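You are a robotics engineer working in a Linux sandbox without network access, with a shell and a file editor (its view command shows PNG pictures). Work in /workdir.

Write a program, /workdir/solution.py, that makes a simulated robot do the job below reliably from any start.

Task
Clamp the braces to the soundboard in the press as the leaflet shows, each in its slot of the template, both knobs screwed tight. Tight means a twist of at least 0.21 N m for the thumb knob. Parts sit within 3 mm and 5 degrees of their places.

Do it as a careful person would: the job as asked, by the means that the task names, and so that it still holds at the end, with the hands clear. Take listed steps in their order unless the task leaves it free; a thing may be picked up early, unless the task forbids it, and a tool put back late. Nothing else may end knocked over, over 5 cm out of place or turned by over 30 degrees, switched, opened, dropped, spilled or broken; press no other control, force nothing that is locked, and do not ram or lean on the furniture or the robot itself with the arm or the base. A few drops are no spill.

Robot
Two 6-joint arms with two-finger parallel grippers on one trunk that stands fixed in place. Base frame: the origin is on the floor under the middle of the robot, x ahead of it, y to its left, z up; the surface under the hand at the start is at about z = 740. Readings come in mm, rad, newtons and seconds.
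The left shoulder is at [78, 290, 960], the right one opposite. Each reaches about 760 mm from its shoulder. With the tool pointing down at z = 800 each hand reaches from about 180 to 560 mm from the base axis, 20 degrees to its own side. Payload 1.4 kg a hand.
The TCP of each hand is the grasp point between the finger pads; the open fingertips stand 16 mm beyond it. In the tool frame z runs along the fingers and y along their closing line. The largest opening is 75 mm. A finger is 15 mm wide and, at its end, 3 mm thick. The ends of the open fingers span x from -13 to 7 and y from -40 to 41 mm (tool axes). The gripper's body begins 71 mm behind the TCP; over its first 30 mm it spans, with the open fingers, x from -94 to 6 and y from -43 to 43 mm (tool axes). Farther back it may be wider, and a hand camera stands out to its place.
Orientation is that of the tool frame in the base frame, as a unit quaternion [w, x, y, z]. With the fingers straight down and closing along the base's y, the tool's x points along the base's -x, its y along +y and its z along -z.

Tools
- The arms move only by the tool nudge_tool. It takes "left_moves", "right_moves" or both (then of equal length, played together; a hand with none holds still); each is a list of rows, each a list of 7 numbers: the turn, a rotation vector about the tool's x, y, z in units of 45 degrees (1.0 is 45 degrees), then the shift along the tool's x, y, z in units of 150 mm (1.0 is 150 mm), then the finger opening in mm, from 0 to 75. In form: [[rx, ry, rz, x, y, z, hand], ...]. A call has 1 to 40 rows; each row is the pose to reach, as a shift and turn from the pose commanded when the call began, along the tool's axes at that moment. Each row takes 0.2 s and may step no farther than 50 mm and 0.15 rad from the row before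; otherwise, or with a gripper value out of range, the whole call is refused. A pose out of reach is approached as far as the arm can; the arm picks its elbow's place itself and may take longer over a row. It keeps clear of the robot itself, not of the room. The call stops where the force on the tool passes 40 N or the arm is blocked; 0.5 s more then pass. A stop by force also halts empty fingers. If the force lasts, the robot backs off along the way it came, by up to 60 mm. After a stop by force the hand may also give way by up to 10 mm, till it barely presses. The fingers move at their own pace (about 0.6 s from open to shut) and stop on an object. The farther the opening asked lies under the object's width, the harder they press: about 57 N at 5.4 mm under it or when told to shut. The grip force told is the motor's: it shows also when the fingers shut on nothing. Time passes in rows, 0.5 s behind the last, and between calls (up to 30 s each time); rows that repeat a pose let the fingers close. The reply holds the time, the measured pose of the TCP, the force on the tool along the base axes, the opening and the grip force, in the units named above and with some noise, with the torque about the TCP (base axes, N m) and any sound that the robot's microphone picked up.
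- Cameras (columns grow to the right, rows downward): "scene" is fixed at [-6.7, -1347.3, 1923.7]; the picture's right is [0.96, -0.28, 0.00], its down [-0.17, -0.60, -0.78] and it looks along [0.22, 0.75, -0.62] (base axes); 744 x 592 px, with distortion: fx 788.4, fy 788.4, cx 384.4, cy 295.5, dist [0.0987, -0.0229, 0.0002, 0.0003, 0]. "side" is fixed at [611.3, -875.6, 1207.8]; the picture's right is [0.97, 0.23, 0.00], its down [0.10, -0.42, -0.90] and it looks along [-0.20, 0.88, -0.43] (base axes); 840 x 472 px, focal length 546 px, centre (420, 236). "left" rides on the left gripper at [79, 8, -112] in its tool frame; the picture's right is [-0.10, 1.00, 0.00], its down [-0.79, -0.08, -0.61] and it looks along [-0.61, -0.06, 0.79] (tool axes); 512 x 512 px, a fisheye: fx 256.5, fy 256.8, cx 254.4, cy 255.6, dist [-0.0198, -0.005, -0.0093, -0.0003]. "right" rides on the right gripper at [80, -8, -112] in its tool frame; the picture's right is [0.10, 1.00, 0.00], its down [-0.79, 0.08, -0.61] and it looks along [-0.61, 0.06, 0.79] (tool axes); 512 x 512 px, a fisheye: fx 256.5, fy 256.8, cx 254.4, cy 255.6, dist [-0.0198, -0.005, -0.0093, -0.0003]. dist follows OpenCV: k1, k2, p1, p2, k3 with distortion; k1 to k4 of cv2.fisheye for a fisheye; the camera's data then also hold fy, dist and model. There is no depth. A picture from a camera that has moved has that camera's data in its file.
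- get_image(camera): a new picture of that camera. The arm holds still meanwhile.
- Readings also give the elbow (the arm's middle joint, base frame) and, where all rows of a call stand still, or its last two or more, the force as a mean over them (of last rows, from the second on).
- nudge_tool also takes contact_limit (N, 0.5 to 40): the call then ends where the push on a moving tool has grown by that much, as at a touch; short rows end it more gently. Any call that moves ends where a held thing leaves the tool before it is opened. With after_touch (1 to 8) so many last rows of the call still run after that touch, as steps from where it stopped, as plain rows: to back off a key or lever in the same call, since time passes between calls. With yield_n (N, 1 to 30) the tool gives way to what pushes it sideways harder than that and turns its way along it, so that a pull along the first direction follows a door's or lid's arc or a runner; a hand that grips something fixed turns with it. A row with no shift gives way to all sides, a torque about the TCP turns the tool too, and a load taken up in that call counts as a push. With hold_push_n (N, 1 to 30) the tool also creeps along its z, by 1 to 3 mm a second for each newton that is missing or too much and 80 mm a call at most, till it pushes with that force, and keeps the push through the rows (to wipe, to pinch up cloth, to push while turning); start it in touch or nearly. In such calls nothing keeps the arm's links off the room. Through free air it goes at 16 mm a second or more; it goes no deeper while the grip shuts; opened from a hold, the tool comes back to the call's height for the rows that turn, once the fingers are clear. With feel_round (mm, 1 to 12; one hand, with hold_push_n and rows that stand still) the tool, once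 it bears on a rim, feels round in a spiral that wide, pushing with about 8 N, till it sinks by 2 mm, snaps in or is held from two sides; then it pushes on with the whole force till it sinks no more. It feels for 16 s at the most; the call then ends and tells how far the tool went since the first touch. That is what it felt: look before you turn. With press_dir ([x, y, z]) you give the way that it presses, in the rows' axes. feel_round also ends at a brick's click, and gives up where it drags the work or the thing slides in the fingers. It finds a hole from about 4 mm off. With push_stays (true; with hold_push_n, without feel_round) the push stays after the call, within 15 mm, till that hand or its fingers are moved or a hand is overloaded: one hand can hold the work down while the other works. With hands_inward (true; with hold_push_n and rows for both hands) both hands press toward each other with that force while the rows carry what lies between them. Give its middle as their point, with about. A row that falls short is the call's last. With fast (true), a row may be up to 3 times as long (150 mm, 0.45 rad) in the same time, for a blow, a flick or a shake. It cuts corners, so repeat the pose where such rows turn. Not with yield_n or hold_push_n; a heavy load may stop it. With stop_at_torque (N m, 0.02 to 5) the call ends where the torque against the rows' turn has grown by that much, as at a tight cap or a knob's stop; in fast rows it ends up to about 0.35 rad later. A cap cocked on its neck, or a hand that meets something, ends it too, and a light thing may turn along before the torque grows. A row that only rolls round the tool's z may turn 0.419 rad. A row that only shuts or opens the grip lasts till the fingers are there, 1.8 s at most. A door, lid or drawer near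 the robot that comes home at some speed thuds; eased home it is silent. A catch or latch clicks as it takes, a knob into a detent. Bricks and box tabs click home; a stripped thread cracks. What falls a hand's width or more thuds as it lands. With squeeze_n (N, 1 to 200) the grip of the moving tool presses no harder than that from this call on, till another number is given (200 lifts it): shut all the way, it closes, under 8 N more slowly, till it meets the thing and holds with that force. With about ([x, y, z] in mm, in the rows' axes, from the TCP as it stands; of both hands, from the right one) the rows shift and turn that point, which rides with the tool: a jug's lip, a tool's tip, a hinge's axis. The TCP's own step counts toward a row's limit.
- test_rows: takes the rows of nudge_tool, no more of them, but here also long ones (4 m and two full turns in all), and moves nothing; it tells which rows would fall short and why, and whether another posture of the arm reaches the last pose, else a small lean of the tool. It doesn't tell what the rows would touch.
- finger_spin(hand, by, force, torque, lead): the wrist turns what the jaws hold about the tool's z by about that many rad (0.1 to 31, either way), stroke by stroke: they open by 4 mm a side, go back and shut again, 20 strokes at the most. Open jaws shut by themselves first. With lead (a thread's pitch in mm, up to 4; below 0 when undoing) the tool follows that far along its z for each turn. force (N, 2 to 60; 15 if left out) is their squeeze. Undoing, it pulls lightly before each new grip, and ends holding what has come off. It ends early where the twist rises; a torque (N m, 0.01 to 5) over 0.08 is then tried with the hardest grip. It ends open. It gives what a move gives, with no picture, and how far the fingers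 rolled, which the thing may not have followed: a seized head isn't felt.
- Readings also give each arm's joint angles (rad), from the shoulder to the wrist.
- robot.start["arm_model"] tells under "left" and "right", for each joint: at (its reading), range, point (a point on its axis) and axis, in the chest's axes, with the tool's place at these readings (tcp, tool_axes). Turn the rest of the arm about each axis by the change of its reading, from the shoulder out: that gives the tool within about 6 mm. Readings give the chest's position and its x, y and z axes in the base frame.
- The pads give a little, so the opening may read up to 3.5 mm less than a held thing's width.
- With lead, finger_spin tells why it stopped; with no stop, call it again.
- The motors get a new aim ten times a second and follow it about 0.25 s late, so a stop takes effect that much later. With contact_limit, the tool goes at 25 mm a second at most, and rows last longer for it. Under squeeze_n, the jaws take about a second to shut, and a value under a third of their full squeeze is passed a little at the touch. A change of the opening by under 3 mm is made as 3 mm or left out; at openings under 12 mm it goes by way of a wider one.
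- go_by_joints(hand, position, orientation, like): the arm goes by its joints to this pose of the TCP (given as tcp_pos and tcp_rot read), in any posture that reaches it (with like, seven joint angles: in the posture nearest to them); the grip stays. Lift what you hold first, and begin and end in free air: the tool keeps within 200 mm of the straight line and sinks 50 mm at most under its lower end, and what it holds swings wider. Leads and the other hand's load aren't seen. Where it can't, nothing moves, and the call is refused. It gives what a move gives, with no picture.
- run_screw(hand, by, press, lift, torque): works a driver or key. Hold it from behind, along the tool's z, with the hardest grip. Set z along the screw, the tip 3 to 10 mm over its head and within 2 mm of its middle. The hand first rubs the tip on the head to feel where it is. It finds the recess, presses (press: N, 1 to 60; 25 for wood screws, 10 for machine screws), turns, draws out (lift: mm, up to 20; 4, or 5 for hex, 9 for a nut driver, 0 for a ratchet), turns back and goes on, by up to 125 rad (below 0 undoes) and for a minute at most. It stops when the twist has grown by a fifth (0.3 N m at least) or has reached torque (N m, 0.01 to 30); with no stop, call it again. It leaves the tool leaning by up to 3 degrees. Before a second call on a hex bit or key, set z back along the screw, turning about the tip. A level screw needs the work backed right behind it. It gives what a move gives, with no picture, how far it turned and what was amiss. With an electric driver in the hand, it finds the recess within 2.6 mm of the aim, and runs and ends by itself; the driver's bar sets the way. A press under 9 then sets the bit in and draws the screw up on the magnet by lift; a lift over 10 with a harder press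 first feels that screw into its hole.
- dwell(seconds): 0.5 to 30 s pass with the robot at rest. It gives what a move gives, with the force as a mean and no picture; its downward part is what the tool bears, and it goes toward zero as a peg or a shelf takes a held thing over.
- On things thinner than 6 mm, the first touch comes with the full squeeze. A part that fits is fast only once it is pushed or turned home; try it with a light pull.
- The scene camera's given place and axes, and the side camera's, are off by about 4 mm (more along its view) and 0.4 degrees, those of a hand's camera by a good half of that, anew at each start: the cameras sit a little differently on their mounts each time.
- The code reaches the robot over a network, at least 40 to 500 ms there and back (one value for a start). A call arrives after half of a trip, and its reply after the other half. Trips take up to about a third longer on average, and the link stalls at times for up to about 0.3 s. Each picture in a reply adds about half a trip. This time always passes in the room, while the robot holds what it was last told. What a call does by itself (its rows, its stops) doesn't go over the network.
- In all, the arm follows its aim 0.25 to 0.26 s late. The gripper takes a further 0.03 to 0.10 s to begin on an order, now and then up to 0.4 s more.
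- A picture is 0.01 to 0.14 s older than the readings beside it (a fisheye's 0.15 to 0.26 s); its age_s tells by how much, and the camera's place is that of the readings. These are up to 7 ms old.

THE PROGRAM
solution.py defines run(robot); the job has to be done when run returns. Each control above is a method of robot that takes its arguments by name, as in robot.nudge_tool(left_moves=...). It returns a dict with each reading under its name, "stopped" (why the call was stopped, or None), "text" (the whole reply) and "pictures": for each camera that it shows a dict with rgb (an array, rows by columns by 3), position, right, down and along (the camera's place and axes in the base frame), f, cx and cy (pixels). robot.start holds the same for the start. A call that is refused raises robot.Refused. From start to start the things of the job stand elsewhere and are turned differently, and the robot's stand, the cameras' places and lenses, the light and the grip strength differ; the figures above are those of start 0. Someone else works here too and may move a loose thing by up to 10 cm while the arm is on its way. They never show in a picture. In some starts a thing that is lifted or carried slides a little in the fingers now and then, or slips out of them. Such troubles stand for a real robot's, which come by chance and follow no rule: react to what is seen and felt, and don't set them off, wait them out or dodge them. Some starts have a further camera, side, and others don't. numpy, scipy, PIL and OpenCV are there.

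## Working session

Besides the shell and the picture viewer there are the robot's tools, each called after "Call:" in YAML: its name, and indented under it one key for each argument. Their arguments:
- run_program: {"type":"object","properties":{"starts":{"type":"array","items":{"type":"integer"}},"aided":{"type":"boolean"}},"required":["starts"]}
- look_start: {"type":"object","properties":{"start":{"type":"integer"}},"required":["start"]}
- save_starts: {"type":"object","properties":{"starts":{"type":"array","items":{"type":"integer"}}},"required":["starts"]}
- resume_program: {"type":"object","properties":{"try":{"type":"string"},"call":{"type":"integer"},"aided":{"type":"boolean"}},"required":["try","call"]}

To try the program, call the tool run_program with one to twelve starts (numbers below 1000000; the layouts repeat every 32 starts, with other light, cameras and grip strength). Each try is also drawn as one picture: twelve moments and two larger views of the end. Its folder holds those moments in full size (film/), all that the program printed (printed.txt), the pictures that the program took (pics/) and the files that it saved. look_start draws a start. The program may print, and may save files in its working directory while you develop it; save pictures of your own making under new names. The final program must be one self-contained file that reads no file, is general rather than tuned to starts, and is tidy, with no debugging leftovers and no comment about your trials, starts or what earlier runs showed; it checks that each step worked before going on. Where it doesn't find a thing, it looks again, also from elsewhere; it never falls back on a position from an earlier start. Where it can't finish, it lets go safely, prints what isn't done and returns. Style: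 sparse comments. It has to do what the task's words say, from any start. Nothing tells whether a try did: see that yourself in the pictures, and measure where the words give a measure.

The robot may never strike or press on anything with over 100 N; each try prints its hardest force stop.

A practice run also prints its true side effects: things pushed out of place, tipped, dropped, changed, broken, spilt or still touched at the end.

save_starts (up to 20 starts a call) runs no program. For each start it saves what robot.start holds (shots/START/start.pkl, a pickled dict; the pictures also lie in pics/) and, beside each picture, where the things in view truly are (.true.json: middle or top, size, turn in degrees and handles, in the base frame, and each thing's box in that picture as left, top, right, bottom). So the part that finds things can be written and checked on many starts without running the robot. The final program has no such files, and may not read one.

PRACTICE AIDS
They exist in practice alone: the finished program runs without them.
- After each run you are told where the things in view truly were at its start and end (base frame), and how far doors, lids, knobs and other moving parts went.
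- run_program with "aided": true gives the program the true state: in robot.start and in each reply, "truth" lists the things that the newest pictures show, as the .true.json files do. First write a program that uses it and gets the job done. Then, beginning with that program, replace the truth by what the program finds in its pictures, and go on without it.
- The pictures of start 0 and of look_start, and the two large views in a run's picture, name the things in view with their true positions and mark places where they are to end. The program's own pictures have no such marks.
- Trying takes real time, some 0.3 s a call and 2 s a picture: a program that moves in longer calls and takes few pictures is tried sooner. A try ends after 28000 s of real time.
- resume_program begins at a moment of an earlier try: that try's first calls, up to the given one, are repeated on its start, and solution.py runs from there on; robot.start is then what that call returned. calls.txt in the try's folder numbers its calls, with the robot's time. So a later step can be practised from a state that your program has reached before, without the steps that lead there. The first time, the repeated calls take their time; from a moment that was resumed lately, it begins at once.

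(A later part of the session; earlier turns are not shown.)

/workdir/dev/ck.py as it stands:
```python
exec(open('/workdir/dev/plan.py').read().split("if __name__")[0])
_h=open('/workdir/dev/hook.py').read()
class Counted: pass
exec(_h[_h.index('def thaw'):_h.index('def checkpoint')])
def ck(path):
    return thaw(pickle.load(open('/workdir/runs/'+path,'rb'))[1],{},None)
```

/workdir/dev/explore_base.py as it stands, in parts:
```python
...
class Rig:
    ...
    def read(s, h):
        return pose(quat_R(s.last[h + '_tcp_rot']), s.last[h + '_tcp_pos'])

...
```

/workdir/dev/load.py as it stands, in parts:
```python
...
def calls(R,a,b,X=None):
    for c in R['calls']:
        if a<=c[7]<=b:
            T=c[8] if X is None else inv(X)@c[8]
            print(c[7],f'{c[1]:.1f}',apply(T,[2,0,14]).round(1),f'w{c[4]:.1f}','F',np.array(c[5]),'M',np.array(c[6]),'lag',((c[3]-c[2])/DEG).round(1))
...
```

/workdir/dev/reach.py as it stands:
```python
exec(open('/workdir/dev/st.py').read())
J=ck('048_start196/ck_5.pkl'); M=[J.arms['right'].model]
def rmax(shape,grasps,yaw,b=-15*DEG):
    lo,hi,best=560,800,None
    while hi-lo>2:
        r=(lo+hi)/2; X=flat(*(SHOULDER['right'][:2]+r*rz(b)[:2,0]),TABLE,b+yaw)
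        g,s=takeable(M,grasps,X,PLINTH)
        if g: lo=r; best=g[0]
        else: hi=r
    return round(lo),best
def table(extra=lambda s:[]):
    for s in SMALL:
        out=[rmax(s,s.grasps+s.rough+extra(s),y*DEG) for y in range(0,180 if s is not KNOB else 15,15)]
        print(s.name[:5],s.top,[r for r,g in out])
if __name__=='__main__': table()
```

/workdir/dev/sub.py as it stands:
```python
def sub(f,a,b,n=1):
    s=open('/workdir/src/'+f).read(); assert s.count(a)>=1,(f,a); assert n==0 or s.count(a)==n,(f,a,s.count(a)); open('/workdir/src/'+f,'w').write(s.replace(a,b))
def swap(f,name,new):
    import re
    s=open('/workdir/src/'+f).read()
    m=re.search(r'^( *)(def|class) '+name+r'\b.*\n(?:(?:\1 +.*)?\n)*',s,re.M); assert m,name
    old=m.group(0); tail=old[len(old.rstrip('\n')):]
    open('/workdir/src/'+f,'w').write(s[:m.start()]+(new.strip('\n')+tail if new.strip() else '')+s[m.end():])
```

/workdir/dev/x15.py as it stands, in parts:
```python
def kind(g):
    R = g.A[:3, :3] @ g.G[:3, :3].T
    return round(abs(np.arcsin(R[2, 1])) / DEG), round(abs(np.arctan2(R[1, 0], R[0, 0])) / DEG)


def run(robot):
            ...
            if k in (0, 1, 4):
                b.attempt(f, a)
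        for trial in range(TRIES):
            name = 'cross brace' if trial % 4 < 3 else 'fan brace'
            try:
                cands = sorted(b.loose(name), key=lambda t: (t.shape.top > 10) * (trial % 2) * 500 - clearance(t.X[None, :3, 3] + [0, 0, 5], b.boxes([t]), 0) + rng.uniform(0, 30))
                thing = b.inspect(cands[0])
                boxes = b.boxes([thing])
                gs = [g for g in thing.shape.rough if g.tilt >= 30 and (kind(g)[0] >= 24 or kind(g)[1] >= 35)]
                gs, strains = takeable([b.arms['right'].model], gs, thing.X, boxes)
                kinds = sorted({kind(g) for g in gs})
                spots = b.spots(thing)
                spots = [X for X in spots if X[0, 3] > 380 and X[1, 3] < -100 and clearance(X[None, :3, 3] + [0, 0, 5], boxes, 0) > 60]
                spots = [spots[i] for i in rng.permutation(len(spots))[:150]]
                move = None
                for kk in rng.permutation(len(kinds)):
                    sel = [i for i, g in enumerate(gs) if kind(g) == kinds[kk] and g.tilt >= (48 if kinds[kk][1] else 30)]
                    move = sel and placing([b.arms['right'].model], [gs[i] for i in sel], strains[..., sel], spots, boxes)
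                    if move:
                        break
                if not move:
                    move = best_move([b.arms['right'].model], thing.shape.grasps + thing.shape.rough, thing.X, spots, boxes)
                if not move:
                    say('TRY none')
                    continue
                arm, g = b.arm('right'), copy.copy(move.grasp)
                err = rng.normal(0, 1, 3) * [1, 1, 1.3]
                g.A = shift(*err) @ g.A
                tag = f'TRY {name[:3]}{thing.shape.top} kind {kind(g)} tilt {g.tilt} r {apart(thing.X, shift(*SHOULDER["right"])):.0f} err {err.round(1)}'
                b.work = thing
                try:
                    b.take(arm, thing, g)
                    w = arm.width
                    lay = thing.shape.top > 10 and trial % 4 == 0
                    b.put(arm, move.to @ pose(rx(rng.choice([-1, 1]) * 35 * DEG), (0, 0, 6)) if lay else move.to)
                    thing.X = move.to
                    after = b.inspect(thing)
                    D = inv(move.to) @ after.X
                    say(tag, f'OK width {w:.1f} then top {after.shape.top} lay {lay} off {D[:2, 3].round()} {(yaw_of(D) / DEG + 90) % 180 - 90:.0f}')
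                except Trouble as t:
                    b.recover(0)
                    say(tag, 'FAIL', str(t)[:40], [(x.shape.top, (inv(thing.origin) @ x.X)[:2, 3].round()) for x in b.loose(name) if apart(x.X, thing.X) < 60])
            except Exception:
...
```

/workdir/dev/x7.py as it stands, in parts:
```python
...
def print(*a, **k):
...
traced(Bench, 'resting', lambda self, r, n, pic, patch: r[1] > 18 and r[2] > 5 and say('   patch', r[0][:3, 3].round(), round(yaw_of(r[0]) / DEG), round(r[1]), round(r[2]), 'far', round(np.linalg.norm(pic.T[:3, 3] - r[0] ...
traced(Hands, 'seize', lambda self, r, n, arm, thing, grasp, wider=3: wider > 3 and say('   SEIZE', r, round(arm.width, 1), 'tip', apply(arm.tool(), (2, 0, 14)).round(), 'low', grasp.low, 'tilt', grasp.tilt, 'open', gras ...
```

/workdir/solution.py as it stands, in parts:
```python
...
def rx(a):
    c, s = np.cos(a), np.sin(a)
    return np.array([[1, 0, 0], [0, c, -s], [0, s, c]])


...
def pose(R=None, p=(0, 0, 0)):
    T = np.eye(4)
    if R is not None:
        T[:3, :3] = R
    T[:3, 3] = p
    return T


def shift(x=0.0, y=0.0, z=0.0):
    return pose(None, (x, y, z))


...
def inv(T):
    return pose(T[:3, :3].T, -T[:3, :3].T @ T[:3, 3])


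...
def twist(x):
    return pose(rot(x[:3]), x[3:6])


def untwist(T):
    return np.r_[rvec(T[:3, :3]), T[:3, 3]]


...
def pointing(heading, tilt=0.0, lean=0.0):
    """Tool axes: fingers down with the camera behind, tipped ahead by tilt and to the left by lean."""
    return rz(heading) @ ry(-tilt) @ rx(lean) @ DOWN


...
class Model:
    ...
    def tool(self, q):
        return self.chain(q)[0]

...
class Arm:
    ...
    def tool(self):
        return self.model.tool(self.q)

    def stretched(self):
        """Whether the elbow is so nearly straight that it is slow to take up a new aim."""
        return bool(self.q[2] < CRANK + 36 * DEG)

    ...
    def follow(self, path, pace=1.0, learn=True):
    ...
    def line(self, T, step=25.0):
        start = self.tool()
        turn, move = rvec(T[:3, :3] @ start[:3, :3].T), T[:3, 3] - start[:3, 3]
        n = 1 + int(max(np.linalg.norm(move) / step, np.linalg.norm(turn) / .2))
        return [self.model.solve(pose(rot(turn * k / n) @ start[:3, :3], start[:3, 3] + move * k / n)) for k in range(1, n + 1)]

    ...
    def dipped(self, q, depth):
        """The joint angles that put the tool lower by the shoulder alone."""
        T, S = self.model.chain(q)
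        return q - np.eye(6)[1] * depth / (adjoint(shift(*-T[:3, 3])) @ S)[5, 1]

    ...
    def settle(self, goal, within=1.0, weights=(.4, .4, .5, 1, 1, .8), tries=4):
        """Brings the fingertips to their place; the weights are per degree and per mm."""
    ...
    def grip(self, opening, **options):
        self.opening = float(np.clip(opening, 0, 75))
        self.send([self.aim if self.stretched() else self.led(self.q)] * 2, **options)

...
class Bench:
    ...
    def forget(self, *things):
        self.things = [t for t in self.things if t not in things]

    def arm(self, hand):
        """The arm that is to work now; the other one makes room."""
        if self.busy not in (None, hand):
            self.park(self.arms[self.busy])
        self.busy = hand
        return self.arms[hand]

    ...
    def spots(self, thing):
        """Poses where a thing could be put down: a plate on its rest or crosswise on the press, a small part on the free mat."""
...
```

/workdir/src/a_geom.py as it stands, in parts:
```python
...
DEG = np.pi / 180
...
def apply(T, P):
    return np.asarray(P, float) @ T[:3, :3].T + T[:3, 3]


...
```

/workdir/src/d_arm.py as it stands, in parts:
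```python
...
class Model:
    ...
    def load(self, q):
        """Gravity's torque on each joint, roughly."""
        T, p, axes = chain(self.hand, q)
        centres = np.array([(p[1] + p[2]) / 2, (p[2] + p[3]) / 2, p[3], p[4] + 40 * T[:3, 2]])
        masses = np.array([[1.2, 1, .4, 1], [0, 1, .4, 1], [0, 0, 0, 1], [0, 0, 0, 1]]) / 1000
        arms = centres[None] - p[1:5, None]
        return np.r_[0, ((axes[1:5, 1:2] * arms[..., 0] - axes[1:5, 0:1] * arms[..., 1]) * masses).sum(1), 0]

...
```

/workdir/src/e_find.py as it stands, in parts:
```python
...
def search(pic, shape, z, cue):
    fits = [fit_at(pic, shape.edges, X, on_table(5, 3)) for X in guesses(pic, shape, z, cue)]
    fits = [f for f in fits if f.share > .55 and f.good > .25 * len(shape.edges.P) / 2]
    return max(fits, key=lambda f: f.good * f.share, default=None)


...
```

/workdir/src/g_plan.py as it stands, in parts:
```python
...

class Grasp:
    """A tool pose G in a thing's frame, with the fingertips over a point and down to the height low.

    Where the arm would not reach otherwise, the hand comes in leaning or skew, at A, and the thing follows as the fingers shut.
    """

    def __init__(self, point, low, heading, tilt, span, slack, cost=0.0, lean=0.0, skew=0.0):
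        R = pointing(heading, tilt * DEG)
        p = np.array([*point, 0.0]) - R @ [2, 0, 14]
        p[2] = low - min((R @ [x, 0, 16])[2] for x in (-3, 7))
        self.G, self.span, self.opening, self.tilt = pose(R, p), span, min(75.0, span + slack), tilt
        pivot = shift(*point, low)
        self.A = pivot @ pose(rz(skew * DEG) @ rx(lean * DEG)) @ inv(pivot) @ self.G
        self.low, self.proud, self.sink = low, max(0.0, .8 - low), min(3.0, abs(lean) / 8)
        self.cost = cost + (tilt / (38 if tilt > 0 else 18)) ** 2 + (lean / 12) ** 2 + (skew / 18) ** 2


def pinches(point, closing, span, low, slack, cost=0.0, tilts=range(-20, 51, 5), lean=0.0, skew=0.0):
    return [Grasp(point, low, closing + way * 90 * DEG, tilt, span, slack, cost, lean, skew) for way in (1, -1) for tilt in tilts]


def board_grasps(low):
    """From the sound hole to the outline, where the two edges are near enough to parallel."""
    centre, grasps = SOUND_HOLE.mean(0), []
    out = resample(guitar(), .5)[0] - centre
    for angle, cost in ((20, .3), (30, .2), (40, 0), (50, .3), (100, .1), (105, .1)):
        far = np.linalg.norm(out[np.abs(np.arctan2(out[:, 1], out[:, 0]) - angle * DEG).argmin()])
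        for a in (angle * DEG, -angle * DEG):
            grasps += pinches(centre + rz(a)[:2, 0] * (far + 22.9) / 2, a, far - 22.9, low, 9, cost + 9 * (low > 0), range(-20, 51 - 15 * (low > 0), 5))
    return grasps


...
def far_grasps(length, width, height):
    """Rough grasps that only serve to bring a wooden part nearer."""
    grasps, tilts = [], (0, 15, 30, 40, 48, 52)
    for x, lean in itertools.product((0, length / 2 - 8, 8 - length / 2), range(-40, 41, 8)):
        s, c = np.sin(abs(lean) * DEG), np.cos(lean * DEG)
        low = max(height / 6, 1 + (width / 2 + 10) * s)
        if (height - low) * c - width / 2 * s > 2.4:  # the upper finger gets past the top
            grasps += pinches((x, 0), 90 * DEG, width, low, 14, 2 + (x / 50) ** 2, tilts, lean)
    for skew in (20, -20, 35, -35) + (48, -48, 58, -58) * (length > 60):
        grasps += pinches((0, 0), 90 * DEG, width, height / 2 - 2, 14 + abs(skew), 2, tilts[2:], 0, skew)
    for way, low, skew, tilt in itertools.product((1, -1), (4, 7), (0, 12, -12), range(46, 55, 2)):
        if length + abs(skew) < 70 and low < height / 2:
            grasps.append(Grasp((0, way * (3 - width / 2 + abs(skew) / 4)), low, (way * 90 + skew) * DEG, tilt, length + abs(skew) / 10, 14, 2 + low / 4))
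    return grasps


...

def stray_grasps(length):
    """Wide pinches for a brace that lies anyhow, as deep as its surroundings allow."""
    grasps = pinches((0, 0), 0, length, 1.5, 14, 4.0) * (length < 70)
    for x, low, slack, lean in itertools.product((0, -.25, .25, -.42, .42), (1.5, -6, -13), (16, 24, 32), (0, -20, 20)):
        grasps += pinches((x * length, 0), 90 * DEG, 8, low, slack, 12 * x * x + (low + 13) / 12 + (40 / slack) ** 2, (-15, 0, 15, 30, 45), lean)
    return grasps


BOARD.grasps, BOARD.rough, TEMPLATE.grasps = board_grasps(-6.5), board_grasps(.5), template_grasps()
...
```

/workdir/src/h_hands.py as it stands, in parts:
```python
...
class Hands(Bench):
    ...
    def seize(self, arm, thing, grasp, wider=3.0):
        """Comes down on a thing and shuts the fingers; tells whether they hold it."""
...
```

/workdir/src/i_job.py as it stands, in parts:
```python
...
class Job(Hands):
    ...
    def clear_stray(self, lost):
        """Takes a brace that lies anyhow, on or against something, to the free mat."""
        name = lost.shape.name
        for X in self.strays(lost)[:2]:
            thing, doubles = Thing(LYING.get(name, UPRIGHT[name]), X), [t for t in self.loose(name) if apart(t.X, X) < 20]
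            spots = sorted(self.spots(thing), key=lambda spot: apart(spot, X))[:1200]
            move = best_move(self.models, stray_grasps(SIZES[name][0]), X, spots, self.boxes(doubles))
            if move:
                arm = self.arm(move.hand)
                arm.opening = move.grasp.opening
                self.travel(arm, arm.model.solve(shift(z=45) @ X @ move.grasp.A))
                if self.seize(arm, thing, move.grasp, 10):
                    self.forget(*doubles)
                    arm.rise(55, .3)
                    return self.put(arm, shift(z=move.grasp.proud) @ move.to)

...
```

```bash
cd /workdir && grep -E "TRY|Error|Trouble" runs/050_*/log.txt | sed -e 's/runs.050_start//' -e 's/.log.txt:/ /' -e 's/\[[0-9]*s \(c[0-9]*\) \(p[0-9]*\)\] TRY/\1 \2/' | grep -v none | sort -k4,4 -k6,7 | cut -c1-170; grep -c "TRY none" runs/050_*/log.txt | tr '\n' ' '
```

```text
3 ValueError: matmul: Input operand 1 has a mismatch in its core dimension 0, with gufunc signature (n?,k),(k,m?)->(n?,m?) (size 4 is different from 1)
3 ValueError: matmul: Input operand 1 has a mismatch in its core dimension 0, with gufunc signature (n?,k),(k,m?)->(n?,m?) (size 4 is different from 1)
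12 c222 p58 cro16 kind (0, 35) tilt 48 r 573 err [-0.6 -0.6  0.1] FAIL the fingers missed the cross brace [(9, array([-2., -2.]))]
2 c236 p61 cro16 kind (0, 35) tilt 48 r 405 err [1.1 0.2 1.4] FAIL the fingers missed the cross brace [(16, array([ 0., -0.]))]
2 c83 p32 cro16 kind (0, 35) tilt 48 r 564 err [ 1.2 -0.5  0.4] FAIL the fingers missed the cross brace [(16, array([-2., -6.]))]
6 c174 p48 cro16 kind (0, 35) tilt 48 r 408 err [-0.5 -1.7 -0.3] OK width 7.8 then top 9 lay True off [ -1. -11.] -0
9 c219 p63 cro16 kind (0, 35) tilt 48 r 424 err [ 1.5 -0.6 -1.6] FAIL the fingers missed the cross brace []
10 c107 p36 cro16 kind (0, 48) tilt 48 r 387 err [ 0.8 -0.4  0.3] FAIL the fingers missed the cross brace [(16, array([-1.,  4.]))]
10 c204 p54 cro16 kind (0, 48) tilt 48 r 370 err [-1.4 -0.1 -1. ] FAIL the fingers missed the cross brace [(16, array([-1., -1.]))]
12 c125 p39 cro16 kind (0, 48) tilt 48 r 586 err [-0.7  0.1  2.5] FAIL the fingers missed the cross brace [(16, array([-0., -2.]))]
12 c175 p49 cro16 kind (0, 48) tilt 48 r 572 err [-0.7  2.2 -0.3] FAIL the fingers missed the cross brace [(16, array([-1., -1.]))]
12 c189 p52 cro16 kind (0, 48) tilt 48 r 572 err [ 0.6 -0.2 -0. ] FAIL the fingers missed the cross brace [(16, array([-1.,  3.]))]
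12 c83 p32 cro16 kind (0, 48) tilt 52 r 671 err [-1.4  0.3 -1.7] FAIL the fingers missed the cross brace [(16, array([-0.,  2.]))]
2 c250 p64 cro16 kind (0, 48) tilt 48 r 405 err [-0.1 -1.6 -2. ] FAIL the fingers missed the cross brace [(9, array([-2.,  0.]))]
6 c131 p40 cro16 kind (0, 48) tilt 48 r 406 err [ 1.2  0.2 -1.5] FAIL the fingers missed the cross brace [(16, array([-4.,  6.]))]
9 c234 p66 cro16 kind (0, 48) tilt 48 r 284 err [ 0.1 -0.2 -0.5] FAIL the fingers missed the cross brace [(16, array([1., 2.]))]
9 c292 p77 cro16 kind (0, 48) tilt 48 r 428 err [-0.5 -1.5 -0.3] FAIL the fingers missed the cross brace [(16, array([-1., -2.]))]
2 c182 p50 cro16 kind (0, 58) tilt 48 r 400 err [0.2 0.7 1.2] FAIL the fingers missed the cross brace [(16, array([-0., -0.]))]
3 c90 p33 cro16 kind (0, 58) tilt 48 r 481 err [ 0.3 -0.2 -0.7] OK width 7.7 then top 9 lay True off [-3.  1.] -2
9 c307 p80 cro16 kind (0, 58) tilt 48 r 428 err [ 0.6 -1.2  1.3] FAIL the fingers missed the cross brace [(16, array([-4., -4.]))]
10 c125 p40 cro16 kind (24, 0) tilt 30 r 388 err [-0.6  0.1  0.3] OK width 8.0 then top 16 lay False off [ 0. -0.] 0
10 c186 p51 cro16 kind (24, 0) tilt 30 r 367 err [-0.5 -1.3  0.5] OK width 8.0 then top 16 lay False off [1. 0.] 0
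10 c241 p61 cro16 kind (24, 0) tilt 30 r 372 err [ 0.1 -0.9 -0.8] FAIL the right arm was stopped: stopped in ro [(16, array([-1.,  1.]))]
10 c262 p65 cro16 kind (24, 0) tilt 30 r 372 err [0.3 0.2 1. ] OK width 7.8 then top 16 lay False off [-1.  0.] -0
12 c108 p36 cro16 kind (24, 0) tilt 40 r 669 err [-0.5  0.  -0.8] OK width 7.8 then top 16 lay False off [-1. -1.] 0
12 c160 p46 cro16 kind (24, 0) tilt 40 r 586 err [-1.4 -1.2  0.4] OK width 7.8 then top 16 lay True off [0. 2.] -0
2 c105 p36 cro16 kind (24, 0) tilt 30 r 566 err [ 1.1 -1.  -0.1] OK width 7.8 then top 16 lay False off [-2.  1.] 0
2 c127 p40 cro16 kind (24, 0) tilt 30 r 402 err [-1.2 -0.1 -0.5] OK width 8.0 then top 16 lay False off [ 2. -1.] 0
6 c92 p33 cro16 kind (24, 0) tilt 30 r 231 err [ 1.   1.4 -2.2] OK width 8.1 then top 16 lay True off [-1.  3.] -1
9 c328 p84 cro16 kind (24, 0) tilt 30 r 429 err [ 1.6 -0.2 -0.9] OK width 8.1 then top 16 lay False off [-2.  2.] -1
9 c88 p33 cro16 kind (24, 0) tilt 30 r 442 err [-1.   0.8  2.6] OK width 7.9 then top 16 lay True off [1. 1.] -0
10 c161 p47 cro16 kind (32, 0) tilt 30 r 370 err [-0.5  0.  -1.1] OK width 7.9 then top 16 lay True off [4. 0.] -1
10 c284 p69 cro16 kind (32, 0) tilt 30 r 371 err [-1.1 -1.2 -1.1] OK width 7.8 then top 16 lay False off [-1.  1.] 0
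10 c91 p33 cro16 kind (32, 0) tilt 30 r 272 err [-0.  -0.3  0.1] OK width 7.8 then top 16 lay True off [-1. -2.] 0
2 c167 p47 cro16 kind (32, 0) tilt 30 r 402 err [-1.3  1.9 -1.1] OK width 8.0 then top 16 lay True off [ 3. -0.] 1
2 c203 p54 cro16 kind (32, 0) tilt 30 r 400 err [ 0.   1.1 -0. ] OK width 7.8 then top 16 lay False off [-0.  2.] 0
25 c90 p33 cro16 kind (32, 0) tilt 30 r 668 err [-1.1  2.  -0.8] OK width 8.0 then top 9 lay True off [ 0. 11.] -1
30 c89 p34 cro16 kind (32, 0) tilt 48 r 702 err [-0.3 -0.9  0.7] OK width 7.8 then top 9 lay True off [ 2. 10.] -0
6 c114 p37 cro16 kind (32, 0) tilt 30 r 405 err [ 0.  1. -1.] OK width 7.8 then top 16 lay False off [-2. -0.] -0
9 c109 p37 cro16 kind (32, 0) tilt 30 r 447 err [ 0.6  0.2 -0.9] OK width 7.8 then top 16 lay False off [-2. -1.] -0
9 c133 p41 cro16 kind (32, 0) tilt 30 r 452 err [-0.7  0.3 -1. ] OK width 7.8 then top 16 lay False off [0. 3.] -1
9 c254 p70 cro16 kind (32, 0) tilt 30 r 283 err [-0.1  0.5  2.9] OK width 7.9 then top 16 lay False off [-2.  4.] -1
12 c237 p61 cro9 kind (0, 35) tilt 48 r 574 err [ 0.  -0.6 -0. ] FAIL the fingers missed the cross brace [(9, array([0., 2.]))]
25 c232 p60 cro9 kind (0, 35) tilt 48 r 606 err [ 1.2  0.7 -0.2] FAIL the fingers missed the cross brace [(9, array([-0.,  0.]))]
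3 c187 p52 cro9 kind (0, 35) tilt 48 r 501 err [-0.3 -0.3  0.1] FAIL the fingers missed the cross brace [(9, array([ 1., -1.]))]
3 c206 p56 cro9 kind (0, 35) tilt 48 r 502 err [-0.9  0.4  0.8] FAIL the fingers missed the cross brace [(9, array([-1.,  2.]))]
30 c171 p50 cro9 kind (0, 35) tilt 48 r 605 err [ 1.2 -0.8  1.7] FAIL the fingers missed the cross brace [(9, array([-2.,  2.]))]
30 c257 p66 cro9 kind (0, 35) tilt 48 r 614 err [-0.6  0.5 -0.1] FAIL the fingers missed the cross brace [(9, array([-0.,  0.]))]
6 c203 p54 cro9 kind (0, 35) tilt 48 r 366 err [ 1.4  0.4 -1.3] FAIL the fingers missed the cross brace [(9, array([-0., -1.]))]
6 c245 p63 cro9 kind (0, 35) tilt 48 r 367 err [-0.6 -0.1  0.7] FAIL the fingers missed the cross brace [(9, array([-1., -3.]))]
12 c252 p64 cro9 kind (0, 48) tilt 48 r 574 err [-0.   0.9 -0.9] FAIL the fingers missed the cross brace [(9, array([-2.,  5.]))]
25 c158 p45 cro9 kind (0, 48) tilt 48 r 604 err [-0.7 -0.3 -1. ] FAIL the fingers missed the cross brace [(9, array([ 1., -2.]))]
25 c173 p48 cro9 kind (0, 48) tilt 48 r 604 err [-0.6  0.8  0.8] FAIL the fingers missed the cross brace [(9, array([-1.,  1.]))]
25 c247 p63 cro9 kind (0, 48) tilt 48 r 606 err [ 1.9 -1.   0.8] FAIL the fingers missed the cross brace [(9, array([-1.,  1.]))]
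3 c104 p36 cro9 kind (0, 48) tilt 48 r 497 err [ 0.  -0.6 -0.5] FAIL the fingers missed the cross brace [(9, array([-1.,  2.]))]
3 c119 p39 cro9 kind (0, 48) tilt 48 r 498 err [ 1.3 -0.9  0.8] FAIL the fingers missed the cross brace [(9, array([-2., -0.]))]
3 c170 p49 cro9 kind (0, 48) tilt 48 r 500 err [-0.5  1.3 -1.6] FAIL the fingers missed the cross brace [(9, array([ 0., -1.]))]
3 c221 p59 cro9 kind (0, 48) tilt 48 r 502 err [-0.  -1.3  0.3] FAIL the fingers missed the cross brace [(9, array([-1., -0.]))]
3 c235 p62 cro9 kind (0, 48) tilt 48 r 502 err [ 0.1 -0.5 -1.2] FAIL the fingers missed the cross brace [(9, array([-3., -0.]))]
30 c117 p40 cro9 kind (0, 48) tilt 48 r 602 err [ 0.1  0.3 -0.6] FAIL the fingers missed the cross brace [(9, array([-1.,  1.]))]
6 c189 p51 cro9 kind (0, 48) tilt 48 r 367 err [ 0.2  0.8 -1.5] FAIL the fingers missed the cross brace [(9, array([ 1., -3.]))]
6 c230 p60 cro9 kind (0, 48) tilt 48 r 366 err [-1.8 -1.1  0.7] FAIL the fingers missed the cross brace [(9, array([-2., -3.]))]
6 c260 p66 cro9 kind (0, 48) tilt 48 r 367 err [-0.2  0.4 -1.3] FAIL the fingers missed the cross brace [(9, array([-1., -0.]))]
2 c264 p67 cro9 kind (0, 58) tilt 48 r 407 err [-1.2 -1.3  2.5] FAIL the fingers missed the cross brace [(9, array([-1., -2.]))]
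25 c107 p36 cro9 kind (0, 58) tilt 48 r 602 err [-0.5  2.7 -0.9] FAIL the fingers missed the cross brace [(9, array([1., 4.]))]
25 c127 p39 cro9 kind (0, 58) tilt 52 r 600 err [-1.5 -1.4  0.7] FAIL the fingers missed the cross brace [(9, array([-4., -1.]))]
25 c188 p51 cro9 kind (0, 58) tilt 48 r 604 err [ 0.2  0.2 -0.1] FAIL the fingers missed the cross brace [(9, array([-0.,  1.]))]
25 c215 p57 cro9 kind (0, 58) tilt 48 r 604 err [-0.8  3.1  1.6] FAIL the fingers missed the cross brace [(9, array([-5.,  2.]))]
3 c152 p46 cro9 kind (0, 58) tilt 48 r 498 err [-0.6  1.2 -1. ] FAIL the fingers missed the cross brace [(9, array([-3.,  4.]))]
30 c103 p37 cro9 kind (0, 58) tilt 48 r 600 err [ 0.5 -0.3  0.4] FAIL the fingers missed the cross brace [(9, array([-2.,  1.]))]
30 c155 p47 cro9 kind (0, 58) tilt 52 r 601 err [ 2.7  0.5 -0.5] FAIL the fingers missed the cross brace [(9, array([-6.,  2.]))]
30 c186 p53 cro9 kind (0, 58) tilt 52 r 606 err [-1.  -0.3  0.1] FAIL the fingers missed the cross brace [(9, array([-4., -1.]))]
30 c224 p60 cro9 kind (0, 58) tilt 48 r 610 err [ 0.  -0.1  0.4] FAIL the fingers missed the cross brace [(9, array([-1.,  2.]))]
30 c241 p63 cro9 kind (0, 58) tilt 52 r 611 err [-0.   0.5  2.1] FAIL the fingers missed the cross brace [(9, array([-3., -1.]))]
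3 c138 p43 fan16 kind (0, 0) tilt 40 r 614 err [-0.1  1.9  1.8] OK width 67.0 then top 16 lay False off [ 0. -1.] -0
12 c268 p67 fan16 kind (0, 35) tilt 48 r 440 err [-0.9  0.6 -0.3] FAIL the fingers missed the fan brace [(16, array([0., 1.]))]
25 c202 p54 fan16 kind (0, 35) tilt 48 r 501 err [2.7 0.3 1.1] FAIL the fingers missed the fan brace [(16, array([-3.,  0.]))]
9 c343 p87 fan16 kind (0, 35) tilt 48 r 450 err [1.5 0.6 1.1] FAIL the fingers missed the fan brace [(16, array([-1., -1.]))]
10 c140 p43 fan16 kind (0, 48) tilt 48 r 343 err [ 2.  -0.4  1.7] FAIL the fingers missed the fan brace [(16, array([-0.,  1.]))]
2 c143 p43 fan16 kind (0, 48) tilt 48 r 495 err [ 0.3  0.2 -0.3] FAIL the fingers missed the fan brace [(7, array([-1.,  1.]))]
6 c216 p57 fan16 kind (0, 48) tilt 48 r 517 err [ 1.5  0.9 -0.6] FAIL the fingers missed the fan brace [(16, array([-1.,  2.]))]
10 c299 p72 fan16 kind (0, 58) tilt 48 r 432 err [-1.4  0.9 -1.6] FAIL the fingers missed the fan brace [(16, array([-2.,  1.]))]
12 c141 p42 fan16 kind (0, 58) tilt 48 r 434 err [ 1.4  1.1 -2.4] FAIL the fingers missed the fan brace [(16, array([-7.,  5.]))]
12 c205 p55 fan16 kind (0, 58) tilt 48 r 442 err [ 0.2 -1.5 -0.3] FAIL the fingers missed the fan brace [(16, array([2., 1.]))]
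25 c144 p42 fan16 kind (0, 58) tilt 48 r 504 err [-0.8 -0.4 -3.6] FAIL the fingers missed the fan brace [(16, array([-3.,  2.]))]
25 c263 p66 fan16 kind (0, 58) tilt 48 r 501 err [ 2.   0.5 -1.6] FAIL the fingers missed the fan brace [(16, array([-2., -3.]))]
30 c279 p70 fan16 kind (24, 0) tilt 30 r 488 err [-0.3  0.9 -1.5] OK width 5.8 then top 16 lay False off [1. 1.] -0
9 c155 p45 fan16 kind (24, 0) tilt 30 r 600 err [-0.4 -0.   0.9] OK width 5.9 then top 16 lay False off [4. 1.] 0
10 c227 p58 fan16 kind (32, 0) tilt 30 r 486 err [ 0.2  0.8 -2. ] OK width 5.9 then top 16 lay False off [-0. -1.] -1
30 c139 p44 fan16 kind (32, 0) tilt 30 r 318 err [-0.8  0.  -1.3] OK width 5.8 then top 16 lay False off [-2.  2.] -1
30 c210 p57 fan16 kind (32, 0) tilt 30 r 620 err [ 1.1 -0.5 -2.2] OK width 5.8 then top 16 lay False off [-1.  2.] -1
6 c283 p70 fan16 kind (32, 0) tilt 30 r 604 err [ 1.2 -0.4 -1.9] OK width 5.9 then top 16 lay False off [1. 0.] 0
9 c275 p74 fan16 kind (32, 0) tilt 30 r 601 err [ 0.8  0.4 -0.1] OK width 5.9 then top 16 lay False off [-0.  1.] -1
6 c154 p44 fan16 kind (40, 0) tilt 30 r 377 err [-0.8 -1.2 -1. ] OK width 5.6 then top 16 lay False off [-4.  2.] -1
2 c222 p58 fan7 kind (0, 35) tilt 48 r 495 err [0.2 0.7 1. ] OK width 14.8 then top 7 lay False off [-8.  2.] -1
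2 c278 p70 fan7 kind (0, 48) tilt 48 r 486 err [-1.  -0.8  1.5] FAIL the fingers missed the fan brace [(7, array([2., 0.]))]
runs/050_start10/log.txt:0 runs/050_start12/log.txt:0 runs/050_start2/log.txt:0 runs/050_start25/log.txt:0 runs/050_start3/log.txt:0 runs/050_start30/log.txt:0 runs/050_start6/log.txt:0 runs/050_start9/log.txt:0 
```

```bash
cd /workdir && cat > /tmp/c.py <<'E'
exec(open('/workdir/dev/st.py').read())
rows=[]
for d in sorted(glob.glob('runs/050_*')):
    R=pickle.load(open(d+'/rec.pkl','rb'))
    grips=[s for s in R['sends'] if s['opt'].get('squeeze_n')]
    W={c[7]:c[4] for c in R['calls']}
    for l in open(d+'/log.txt'):
        m=re.search(r'c(\d+) p\d+\] TRY (\w+) kind \(0, (\d+)\) tilt (\d+)',l)
        if m and int(m[3]):
            g=[s for s in grips if s['call']<int(m[1])][-1]
            rows.append((m[2],int(m[3]),round(W[g['call']],1)))
import collections
D=collections.defaultdict(list)
for a,b,c in rows: D[a,b].append(c)
for k in sorted(D): print(k,D[k])
R,get=load('050_start10')
print([l for l in open('runs/050_start10/calls.txt') if 'force' in l or 'stop' in l][:3])
for c in R['calls']:
    if 229<=c[7]<=238: print(c[7],round(c[1],1),apply(c[8],[2,0,14]).round(1),'z',c[8][:3,2].round(2),'w',round(c[4],1),np.round(c[5]),(c[2]/DEG).round(1),((c[3]-c[2])/DEG).round(1))
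E
python3 /tmp/c.py; sed -n 228,240p runs/050_start10/calls.txt | cut -c1-200
```

```text
('cro16', 35) [29.8, 24.8, 27.0, 7.8, 12.3]
('cro16', 48) [43.7, 34.8, 43.1, 42.8, 42.5, 42.5, 23.6, 43.4, 42.8, 42.9]
('cro16', 58) [42.6, 7.7, 46.9]
('cro9', 35) [36.9, 37.2, 37.2, 39.8, 39.4, 37.2, 37.5, 37.2]
('cro9', 48) [45.0, 47.9, 47.1, 45.2, 46.8, 42.2, 47.0, 44.9, 47.0, 46.6, 40.6, 47.3, 45.6]
('cro9', 58) [34.8, 48.3, 0.0, 50.2, 48.3, 47.0, 46.9, 48.1, 45.4, 46.9, 0.0]
('fan16', 35) [27.9, 29.3, 27.7]
('fan16', 48) [40.8, 29.0, 41.4]
('fan16', 58) [47.0, 46.8, 49.3, 47.1, 47.9]
('fan7', 35) [14.8]
('fan7', 48) [43.0]
[]
230 440.6 [ 388.3 -471.2  805.2] z [ 0.53 -0.29 -0.8 ] w 47.8 [-1. -1. -1.] [-32.9  12.1 140.3 -12.6  87.7  39.6] [  6.7  35.6 -69.7  71.    2.8 -36.9]
232 443.7 [ 387.6 -473.   762. ] z [ 0.53 -0.3  -0.8 ] w 22.7 [-0. -0. -0.] [-33.2  21.5 142.8 -24.7  87.7  40.3] [  0.1 -10.2  -2.7  12.4  -0.2  -0.3]
233 445.4 [ 388.8 -472.7  763.7] z [ 0.53 -0.3  -0.79] w 22.7 [-0. -1.  0.] [-33.1  21.2 142.8 -24.7  87.7  40.4] [-0.   0.  -0.1 -0.5  0.  -0.3]
234 447.1 [ 388.6 -473.3  763.7] z [ 0.53 -0.3  -0.79] w 22.7 [-1. -0.  0.] [-33.1  21.2 142.8 -24.7  87.9  40.2] [-0.1 -0.2 -0.2 -0.  -0.2  0.2]
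235 448.8 [ 389.5 -474.2  765.6] z [ 0.54 -0.3  -0.79] w 22.7 [-0. -1.  0.] [-33.1  20.9 142.7 -24.7  87.9  40.1] [ 0.  -0.  -0.2 -0.  -0.   0. ]
236 450.6 [ 388.3 -473.8  750.4] z [ 0.53 -0.3  -0.79] w 22.7 [-3.  0.  4.] [-33.2  24.4 142.9 -27.9  87.6  39.6] [ 0.1 -3.6 -0.4  3.2  0.2  0.5]
237 451.9 [ 391.  -472.8  752.4] z [ 0.54 -0.29 -0.79] w 30.6 [-1.  1.  1.] [-33.2  24.3 142.9 -28.3  87.   39.8] [-0.   0.1 -0.   0.4  0.6 -0.2]
238 455.2 [ 391.8 -472.8  809.4] z [ 0.55 -0.29 -0.78] w 30.7 [-1.  1.  0.] [-33.2  11.7 140.4 -13.5  86.9  39.7] [  0.   12.7   2.3 -14.4   0.7  -0. ]
228 436.4 s nudge_tool
229 436.8 s get_image
230 440.6 s nudge_tool
231 441.0 s get_image
232 443.7 s nudge_tool
233 445.4 s nudge_tool
234 447.1 s nudge_tool
235 448.8 s nudge_tool
236 450.6 s nudge_tool
237 451.9 s nudge_tool
238 455.2 s nudge_tool
239 456.3 s go_by_joints
240 459.6 s nudge_tool
```

```bash
cd /workdir && cat > /tmp/e.py <<'E'
exec(open('dev/sub.py').read())
s=open('src/g_plan.py').read()
a=s.index('class Grasp:'); b=s.index('def board_grasps')
s=s[:a]+'''class Grasp:
    """A tool pose G in a thing's frame, with the fingertips over a point and down to the height low.

    The hand comes in at A, which leans about the thing's length where the arm would not reach otherwise.
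    The fingers open to span + slack, and may shut to as much as span + play.
    """

    def __init__(self, point, low, heading, tilt, span, slack, cost=0.0, lean=0.0, play=3.0):
        R = pointing(heading, tilt * DEG)
        p = np.array([*point, 0.0]) - R @ [2, 0, 14]
        p[2] = low - min((R @ [x, 0, 16])[2] for x in (-3, 7))
        self.G, self.span, self.opening, self.tilt, self.play = pose(R, p), span, min(75.0, span + slack), tilt, play
        self.A = shift(z=low) @ pose(rx(lean * DEG)) @ shift(z=-low) @ self.G
        self.low, self.proud, self.sink = low, max(0.0, .8 - low), 2.5 * (abs(lean) > 20)
        self.cost = cost + (tilt / (38 if tilt > 0 else 18)) ** 2 + (lean / 12) ** 2


def pinches(point, closing, span, low, slack, cost=0.0, tilts=range(-20, 51, 5), **options):
    return [Grasp(point, low, closing + way * 90 * DEG, tilt, span, slack, cost, **options) for way in (1, -1) for tilt in tilts]


'''+s[b:]
open('src/g_plan.py','w').write(s)
sub('g_plan.py',"2 + (x / 50) ** 2, tilts, lean)","2 + (x / 50) ** 2, tilts, lean=lean)")
sub('g_plan.py','''    for skew in (20, -20, 35, -35) + (48, -48, 58, -58) * (length > 60):
        grasps += pinches((0, 0), 90 * DEG, width, height / 2 - 2, 14 + abs(skew), 2, tilts[2:], 0, skew)
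''','''    for skew, way in itertools.product((20, 35, 48, 58) * (height < width), (1, -1)):  # a lying brace wedges between skew fingers
        grasps += pinches((0, 0), (90 + way * skew) * DEG, width, 1.5, 14 + skew, 2 + (skew / 18) ** 2, tilts[2:], play=3 + .7 * skew)
''')
swap('g_plan.py','stray_grasps','''def stray_grasps(length):
    """Wide pinches for a brace that lies anyhow, as deep as its surroundings allow."""
    grasps = pinches((0, 0), 0, length, 1.5, 14, 4.0, play=10) * (length < 70)
    for x, low, slack, lean in itertools.product((0, -.25, .25, -.42, .42), (1.5, -6, -13), (16, 24, 32), (0, -20, 20)):
        cost = 12 * x * x + (low + 13) / 12 + (40 / slack) ** 2
        grasps += pinches((x * length, 0), 90 * DEG, 8, low, slack, cost, (-15, 0, 15, 30, 45), lean=lean, play=10)
    return grasps
''')
sub('i_job.py',"self.seize(arm, thing, move.grasp, 10)","self.seize(arm, thing, move.grasp)")
swap('h_hands.py','seize','''    def seize(self, arm, thing, grasp):
        """Comes down on a thing and shuts the fingers; tells whether they hold it."""
        goal, tip = thing.X @ grasp.A, shift(z=12)
        over = thing.X @ shift(z=thing.shape.top - grasp.low + 4) @ grasp.A
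        arm.opening = grasp.opening
        arm.follow(arm.line(over), .4)
        arm.settle(over, 1.0, (.4, .4, .5, 1, 1, .3))
        arm.follow(arm.line(goal), .25)
        arm.settle(goal, 1.1, tries=3)
        for extra in (0, 1, 2.5, 4) * (arm.stretched() or grasp.sink > 0):  # far out, only the shoulder sets the height well
            high = (arm.tool() @ tip - goal @ tip)[2, 3] + grasp.sink
            if high > 2:
                arm.follow([arm.dipped(arm.q, high + extra)], .2, False)
        miss = untwist(inv(arm.tool() @ tip) @ goal @ tip)
        arm.grip(0, squeeze_n=thing.shape.squeeze)
        if not -4.5 < arm.width - grasp.span < grasp.play:
            arm.grip(grasp.opening)
            return False
        self.forget(thing)
        arm.held, thing.grasp, thing.felt = thing, grasp, False
        thing.X = tip @ twist(miss * [0, 1, 0, 1, 0, 1]) @ inv(grasp.G @ tip)
        return True
''')
s=open('dev/x7.py').read()
s=s.replace("lambda self, r, n, arm, thing, grasp, wider=3: wider > 3 and","lambda self, r, n, arm, thing, grasp: grasp.play > 3 and")
open('dev/x7.py','w').write(s)
s=open('dev/x15.py').read()
s=s.replace("round(abs(np.arctan2(R[1, 0], R[0, 0])) / DEG)","round((g.play - 3) / .7)").replace("kind(g)[1] >= 35","kind(g)[1] >= 20").replace("trial % 4 == 0","trial % 4 != 2").replace("* 35 * DEG), (0, 0, 6)","* 45 * DEG), (0, 0, 6)")
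s=s.replace("err = rng.normal(0, 1, 3) * [1, 1, 1.3]","err = rng.normal(0, 1, 3) * [1, 1, 1.0]").replace("rng.permutation(len(spots))[:150]]","rng.permutation(len(spots))[:150]] or b.spots(thing)[::20]")
open('dev/x15.py','w').write(s)
E
python3 /tmp/e.py; sed -n '/def seize/,/def take/p' src/h_hands.py | tail -5; python3 dev/reach.py; ./mk.sh x7,x15; echo "TRIES = 10" >> solution.py
```

```text
        arm.held, thing.grasp, thing.felt = thing, grasp, False
        thing.X = tip @ twist(miss * [0, 1, 0, 1, 0, 1]) @ inv(grasp.G @ tip)
        return True

    def take(self, arm, thing, grasp, lift=55):
knob 17 [712]
cross 16 [742, 759, 764, 753, 727, 689, 671, 689, 725, 753, 764, 759]
fan b 16 [731, 751, 764, 762, 742, 718, 712, 716, 742, 762, 764, 753]
tail  16 [718, 731, 732, 721, 704, 714, 718, 714, 704, 721, 732, 731]
cross 9 [742, 742, 727, 704, 704, 699, 680, 697, 704, 704, 725, 742]
fan b 7 [731, 725, 704, 704, 704, 699, 699, 697, 704, 704, 704, 723]
2343 solution.py
```

Call:
run_program:
  starts: [44,57,62,35,38]

```text
start 44: the program ran to its end; ended at 441 s after 268 calls; force stops 0; side effects: none; picture: runs/051_start44/film.png
truly, at the start (base frame, mm): spruce soundboard middle [395.0, 212.0, 765.0], turned 179.0 degrees; orange template middle [410.0, -319.0, 767.0], turned 180.0 degrees; cross brace middle [287.0, -243.0, 748.0], turned -5.0 degrees; cross brace middle [707.0, -438.0, 748.0], turned 103.0 degrees; tail block middle [509.0, -562.0, 748.0], turned -68.0 degrees; fan brace middle [416.0, -530.0, 748.0], turned 152.0 degrees; fan brace middle [261.0, -361.0, 748.0], turned -104.0 degrees; fan brace middle [561.0, -409.0, 748.0], turned -24.0 degrees; clear caul middle [314.0, -55.0, 757.0], turned -93.0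 degrees; thumb knob middle [477.0, 412.0, 748.0], turned 31.0 degrees; thumb knob middle [543.0, 199.0, 748.0], turned 21.0 degrees; template rest middle [395.0, -318.0, 752.0], turned -90.0 degrees; brace holder middle [404.0, -452.0, 743.0], turned -90.0 degrees; soundboard rest middle [380.0, 212.0, 752.0], turned -91.0 degrees; press base middle [485.0, -60.0, 774.0], turned -90.0 degrees
truly, at the end (base frame, mm): spruce soundboard middle [395.0, 212.0, 765.0], turned 179.0 degrees; orange template middle [410.0, -319.0, 767.0], turned 180.0 degrees; cross brace middle [287.0, -243.0, 748.0], turned -5.0 degrees; cross brace middle [574.0, -546.0, 744.0], turned 157.0 degrees; tail block middle [509.0, -563.0, 748.0], turned -67.0 degrees; fan brace middle [390.0, -552.0, 748.0], turned 142.0 degrees; fan brace middle [261.0, -361.0, 748.0], turned -104.0 degrees; fan brace middle [561.0, -409.0, 748.0], turned -24.0 degrees; clear caul middle [314.0, -55.0, 757.0], turned -93.0 degrees; thumb knob middle [477.0, 412.0, 748.0], turned 31.0 degrees; thumb knob middle [543.0, 199.0, 748.0], turned 21.0 degrees; brace holder middle [404.0, -452.0, 743.0], turned -90.0 degrees; template rest middle [395.0, -318.0, 752.0], turned -90.0 degrees; soundboard rest middle [380.0, 212.0, 752.0], turned -91.0 degrees

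start 57: the program ran to its end; ended at 238 s after 132 calls; force stops 0; side effects: none; picture: runs/051_start57/film.png
truly, at the start (base frame, mm): spruce soundboard middle [401.0, 191.0, 765.0], turned 170.0 degrees; orange template middle [460.0, -369.0, 767.0], turned 180.0 degrees; cross brace middle [307.0, -328.0, 748.0], turned 149.0 degrees; cross brace middle [668.0, -577.0, 748.0], turned 80.0 degrees; tail block middle [474.0, -575.0, 748.0], turned 136.0 degrees; fan brace middle [425.0, -644.0, 748.0], turned 49.0 degrees; fan brace middle [637.0, -337.0, 748.0], turned 77.0 degrees; fan brace middle [388.0, -450.0, 748.0], turned 11.0 degrees; clear caul middle [374.0, -119.0, 757.0], turned -91.0 degrees; thumb knob middle [284.0, -118.0, 748.0], turned 97.0 degrees; thumb knob middle [574.0, 346.0, 748.0], turned -125.0 degrees; soundboard rest middle [386.0, 193.0, 752.0], turned -100.0 degrees; template rest middle [445.0, -368.0, 752.0], turned -90.0 degrees; press base middle [535.0, -110.0, 774.0], turned -90.0 degrees; brace holder middle [454.0, -502.0, 743.0], turned -90.0 degrees
truly, at the end (base frame, mm): spruce soundboard middle [401.0, 191.0, 765.0], turned 170.0 degrees; orange template middle [460.0, -369.0, 767.0], turned 180.0 degrees; cross brace middle [307.0, -328.0, 748.0], turned 149.0 degrees; cross brace middle [725.0, -541.0, 748.0], turned 80.0 degrees; tail block middle [474.0, -575.0, 748.0], turned 136.0 degrees; fan brace middle [392.0, -605.0, 743.0], turned 129.0 degrees; fan brace middle [637.0, -337.0, 748.0], turned 77.0 degrees; fan brace middle [388.0, -450.0, 748.0], turned 11.0 degrees; clear caul middle [374.0, -119.0, 757.0], turned -91.0 degrees; thumb knob middle [284.0, -118.0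, 748.0], turned 97.0 degrees; thumb knob middle [574.0, 346.0, 748.0], turned -125.0 degrees; brace holder middle [454.0, -502.0, 743.0], turned -90.0 degrees; template rest middle [445.0, -368.0, 752.0], turned -90.0 degrees; soundboard rest middle [386.0, 193.0, 752.0], turned -100.0 degrees

start 62: the program ran to its end; ended at 470 s after 286 calls; force stops 0; side effects: none; picture: runs/051_start62/film.png
truly, at the start (base frame, mm): spruce soundboard middle [414.0, 291.0, 765.0], turned 178.0 degrees; orange template middle [477.0, -272.0, 767.0], turned -177.0 degrees; cross brace middle [746.0, -471.0, 748.0], turned 154.0 degrees; cross brace middle [547.0, -535.0, 748.0], turned 30.0 degrees; tail block middle [287.0, -292.0, 748.0], turned -31.0 degrees; fan brace middle [442.0, -529.0, 748.0], turned 73.0 degrees; fan brace middle [297.0, -518.0, 748.0], turned 82.0 degrees; fan brace middle [686.0, -346.0, 748.0], turned 123.0 degrees; clear caul middle [335.0, -12.0, 757.0], turned -91.0 degrees; thumb knob middle [620.0, 190.0, 748.0], turned -5.0 degrees; thumb knob middle [463.0, 508.0, 748.0], turned 45.0 degrees; brace holder middle [454.0, -402.0, 743.0], turned -90.0 degrees; soundboard rest middle [399.0, 292.0, 752.0], turned -92.0 degrees; press base middle [535.0, -10.0, 774.0], turned -90.0 degrees; template rest middle [462.0, -273.0, 752.0], turned -87.0 degrees
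truly, at the end (base frame, mm): spruce soundboard middle [414.0, 291.0, 765.0], turned 178.0 degrees; orange template middle [477.0, -272.0, 767.0], turned -177.0 degrees; cross brace middle [605.0, -599.0, 744.0], turned 158.0 degrees; cross brace middle [548.0, -535.0, 748.0], turned 29.0 degrees; tail block middle [287.0, -292.0, 748.0], turned -31.0 degrees; fan brace middle [442.0, -529.0, 748.0], turned 73.0 degrees; fan brace middle [529.0, -465.0, 743.0], turned 177.0 degrees; fan brace middle [686.0, -346.0, 748.0], turned 123.0 degrees; clear caul middle [335.0, -12.0, 757.0], turned -91.0 degrees; thumb knob middle [620.0, 190.0, 748.0], turned -5.0 degrees; thumb knob middle [463.0, 508.0, 748.0], turned 45.0 degrees; brace holder middle [454.0, -402.0, 743.0], turned -90.0 degrees; soundboard rest middle [399.0, 292.0, 752.0], turned -92.0 degrees; template rest middle [462.0, -273.0, 752.0], turned -87.0 degrees

start 35: the program ran to its end; ended at 506 s after 251 calls; force stops 0; side effects: none; picture: runs/051_start35/film.png
truly, at the start (base frame, mm): spruce soundboard middle [548.0, 189.0, 765.0], turned -176.0 degrees; orange template middle [460.0, -369.0, 767.0], turned 180.0 degrees; cross brace middle [393.0, -644.0, 748.0], turned -123.0 degrees; cross brace middle [307.0, -350.0, 748.0], turned 102.0 degrees; tail block middle [275.0, -480.0, 748.0], turned -100.0 degrees; fan brace middle [679.0, -385.0, 748.0], turned 24.0 degrees; fan brace middle [520.0, -441.0, 748.0], turned -7.0 degrees; fan brace middle [605.0, -583.0, 748.0], turned -141.0 degrees; clear caul middle [352.0, -107.0, 757.0], turned -89.0 degrees; thumb knob middle [315.0, 230.0, 748.0], turned 57.0 degrees; thumb knob middle [352.0, 366.0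, 748.0], turned 32.0 degrees; soundboard rest middle [533.0, 188.0, 752.0], turned -86.0 degrees; brace holder middle [454.0, -502.0, 743.0], turned -90.0 degrees; template rest middle [445.0, -368.0, 752.0], turned -90.0 degrees
truly, at the end (base frame, mm): spruce soundboard middle [548.0, 189.0, 765.0], turned -176.0 degrees; orange template middle [460.0, -369.0, 767.0], turned 180.0 degrees; cross brace middle [411.0, -594.0, 744.0], turned -22.0 degrees; cross brace middle [307.0, -350.0, 748.0], turned 102.0 degrees; tail block middle [275.0, -480.0, 748.0], turned -100.0 degrees; fan brace middle [679.0, -385.0, 748.0], turned 24.0 degrees; fan brace middle [520.0, -441.0, 748.0], turned -7.0 degrees; fan brace middle [527.0, -593.0, 743.0], turned 161.0 degrees; clear caul middle [352.0, -107.0, 757.0], turned -89.0 degrees; thumb knob middle [315.0, 230.0, 748.0], turned 57.0 degrees; thumb knob middle [352.0, 366.0, 748.0], turned 32.0 degrees; brace holder middle [454.0, -502.0, 743.0], turned -90.0 degrees; template rest middle [445.0, -368.0, 752.0], turned -90.0 degrees

start 38: the program ran to its end; ended at 450 s after 265 calls; force stops 0; side effects: none; picture: runs/051_start38/film.png
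truly, at the start (base frame, mm): spruce soundboard middle [438.0, 359.0, 765.0], turned -176.0 degrees; orange template middle [458.0, -205.0, 767.0], turned -180.0 degrees; cross brace middle [273.0, -393.0, 748.0], turned -93.0 degrees; cross brace middle [493.0, -447.0, 748.0], turned -123.0 degrees; tail block middle [659.0, -368.0, 748.0], turned -90.0 degrees; fan brace middle [321.0, -272.0, 748.0], turned 43.0 degrees; fan brace middle [410.0, -444.0, 748.0], turned 131.0 degrees; fan brace middle [654.0, -187.0, 748.0], turned 86.0 degrees; clear caul middle [364.0, 50.0, 757.0], turned -89.0 degrees; thumb knob middle [380.0, 250.0, 748.0], turned 3.0 degrees; thumb knob middle [578.0, 403.0, 748.0], turned 66.0 degrees; template rest middle [443.0, -205.0, 752.0], turned -90.0 degrees; press base middle [535.0, 40.0, 774.0], turned -90.0 degrees; brace holder middle [454.0, -352.0, 743.0], turned -90.0 degrees; soundboard rest middle [423.0, 358.0, 752.0], turned -86.0 degrees
truly, at the end (base frame, mm): spruce soundboard middle [438.0, 359.0, 765.0], turned -176.0 degrees; orange template middle [458.0, -205.0, 767.0], turned -180.0 degrees; cross brace middle [393.0, -476.0, 744.0], turned -60.0 degrees; cross brace middle [518.0, -568.0, 748.0], turned 160.0 degrees; tail block middle [659.0, -368.0, 748.0], turned -90.0 degrees; fan brace middle [321.0, -272.0, 748.0], turned 43.0 degrees; fan brace middle [515.0, -470.0, 748.0], turned 140.0 degrees; fan brace middle [654.0, -187.0, 748.0], turned 86.0 degrees; clear caul middle [364.0, 50.0, 757.0], turned -89.0 degrees; thumb knob middle [380.0, 250.0, 748.0], turned 3.0 degrees; thumb knob middle [578.0, 403.0, 748.0], turned 66.0 degrees; soundboard rest middle [423.0, 358.0, 752.0], turned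 -86.0 degrees; brace holder middle [454.0, -352.0, 743.0], turned -90.0 degrees; template rest middle [443.0, -205.0, 752.0], turned -90.0 degrees
```

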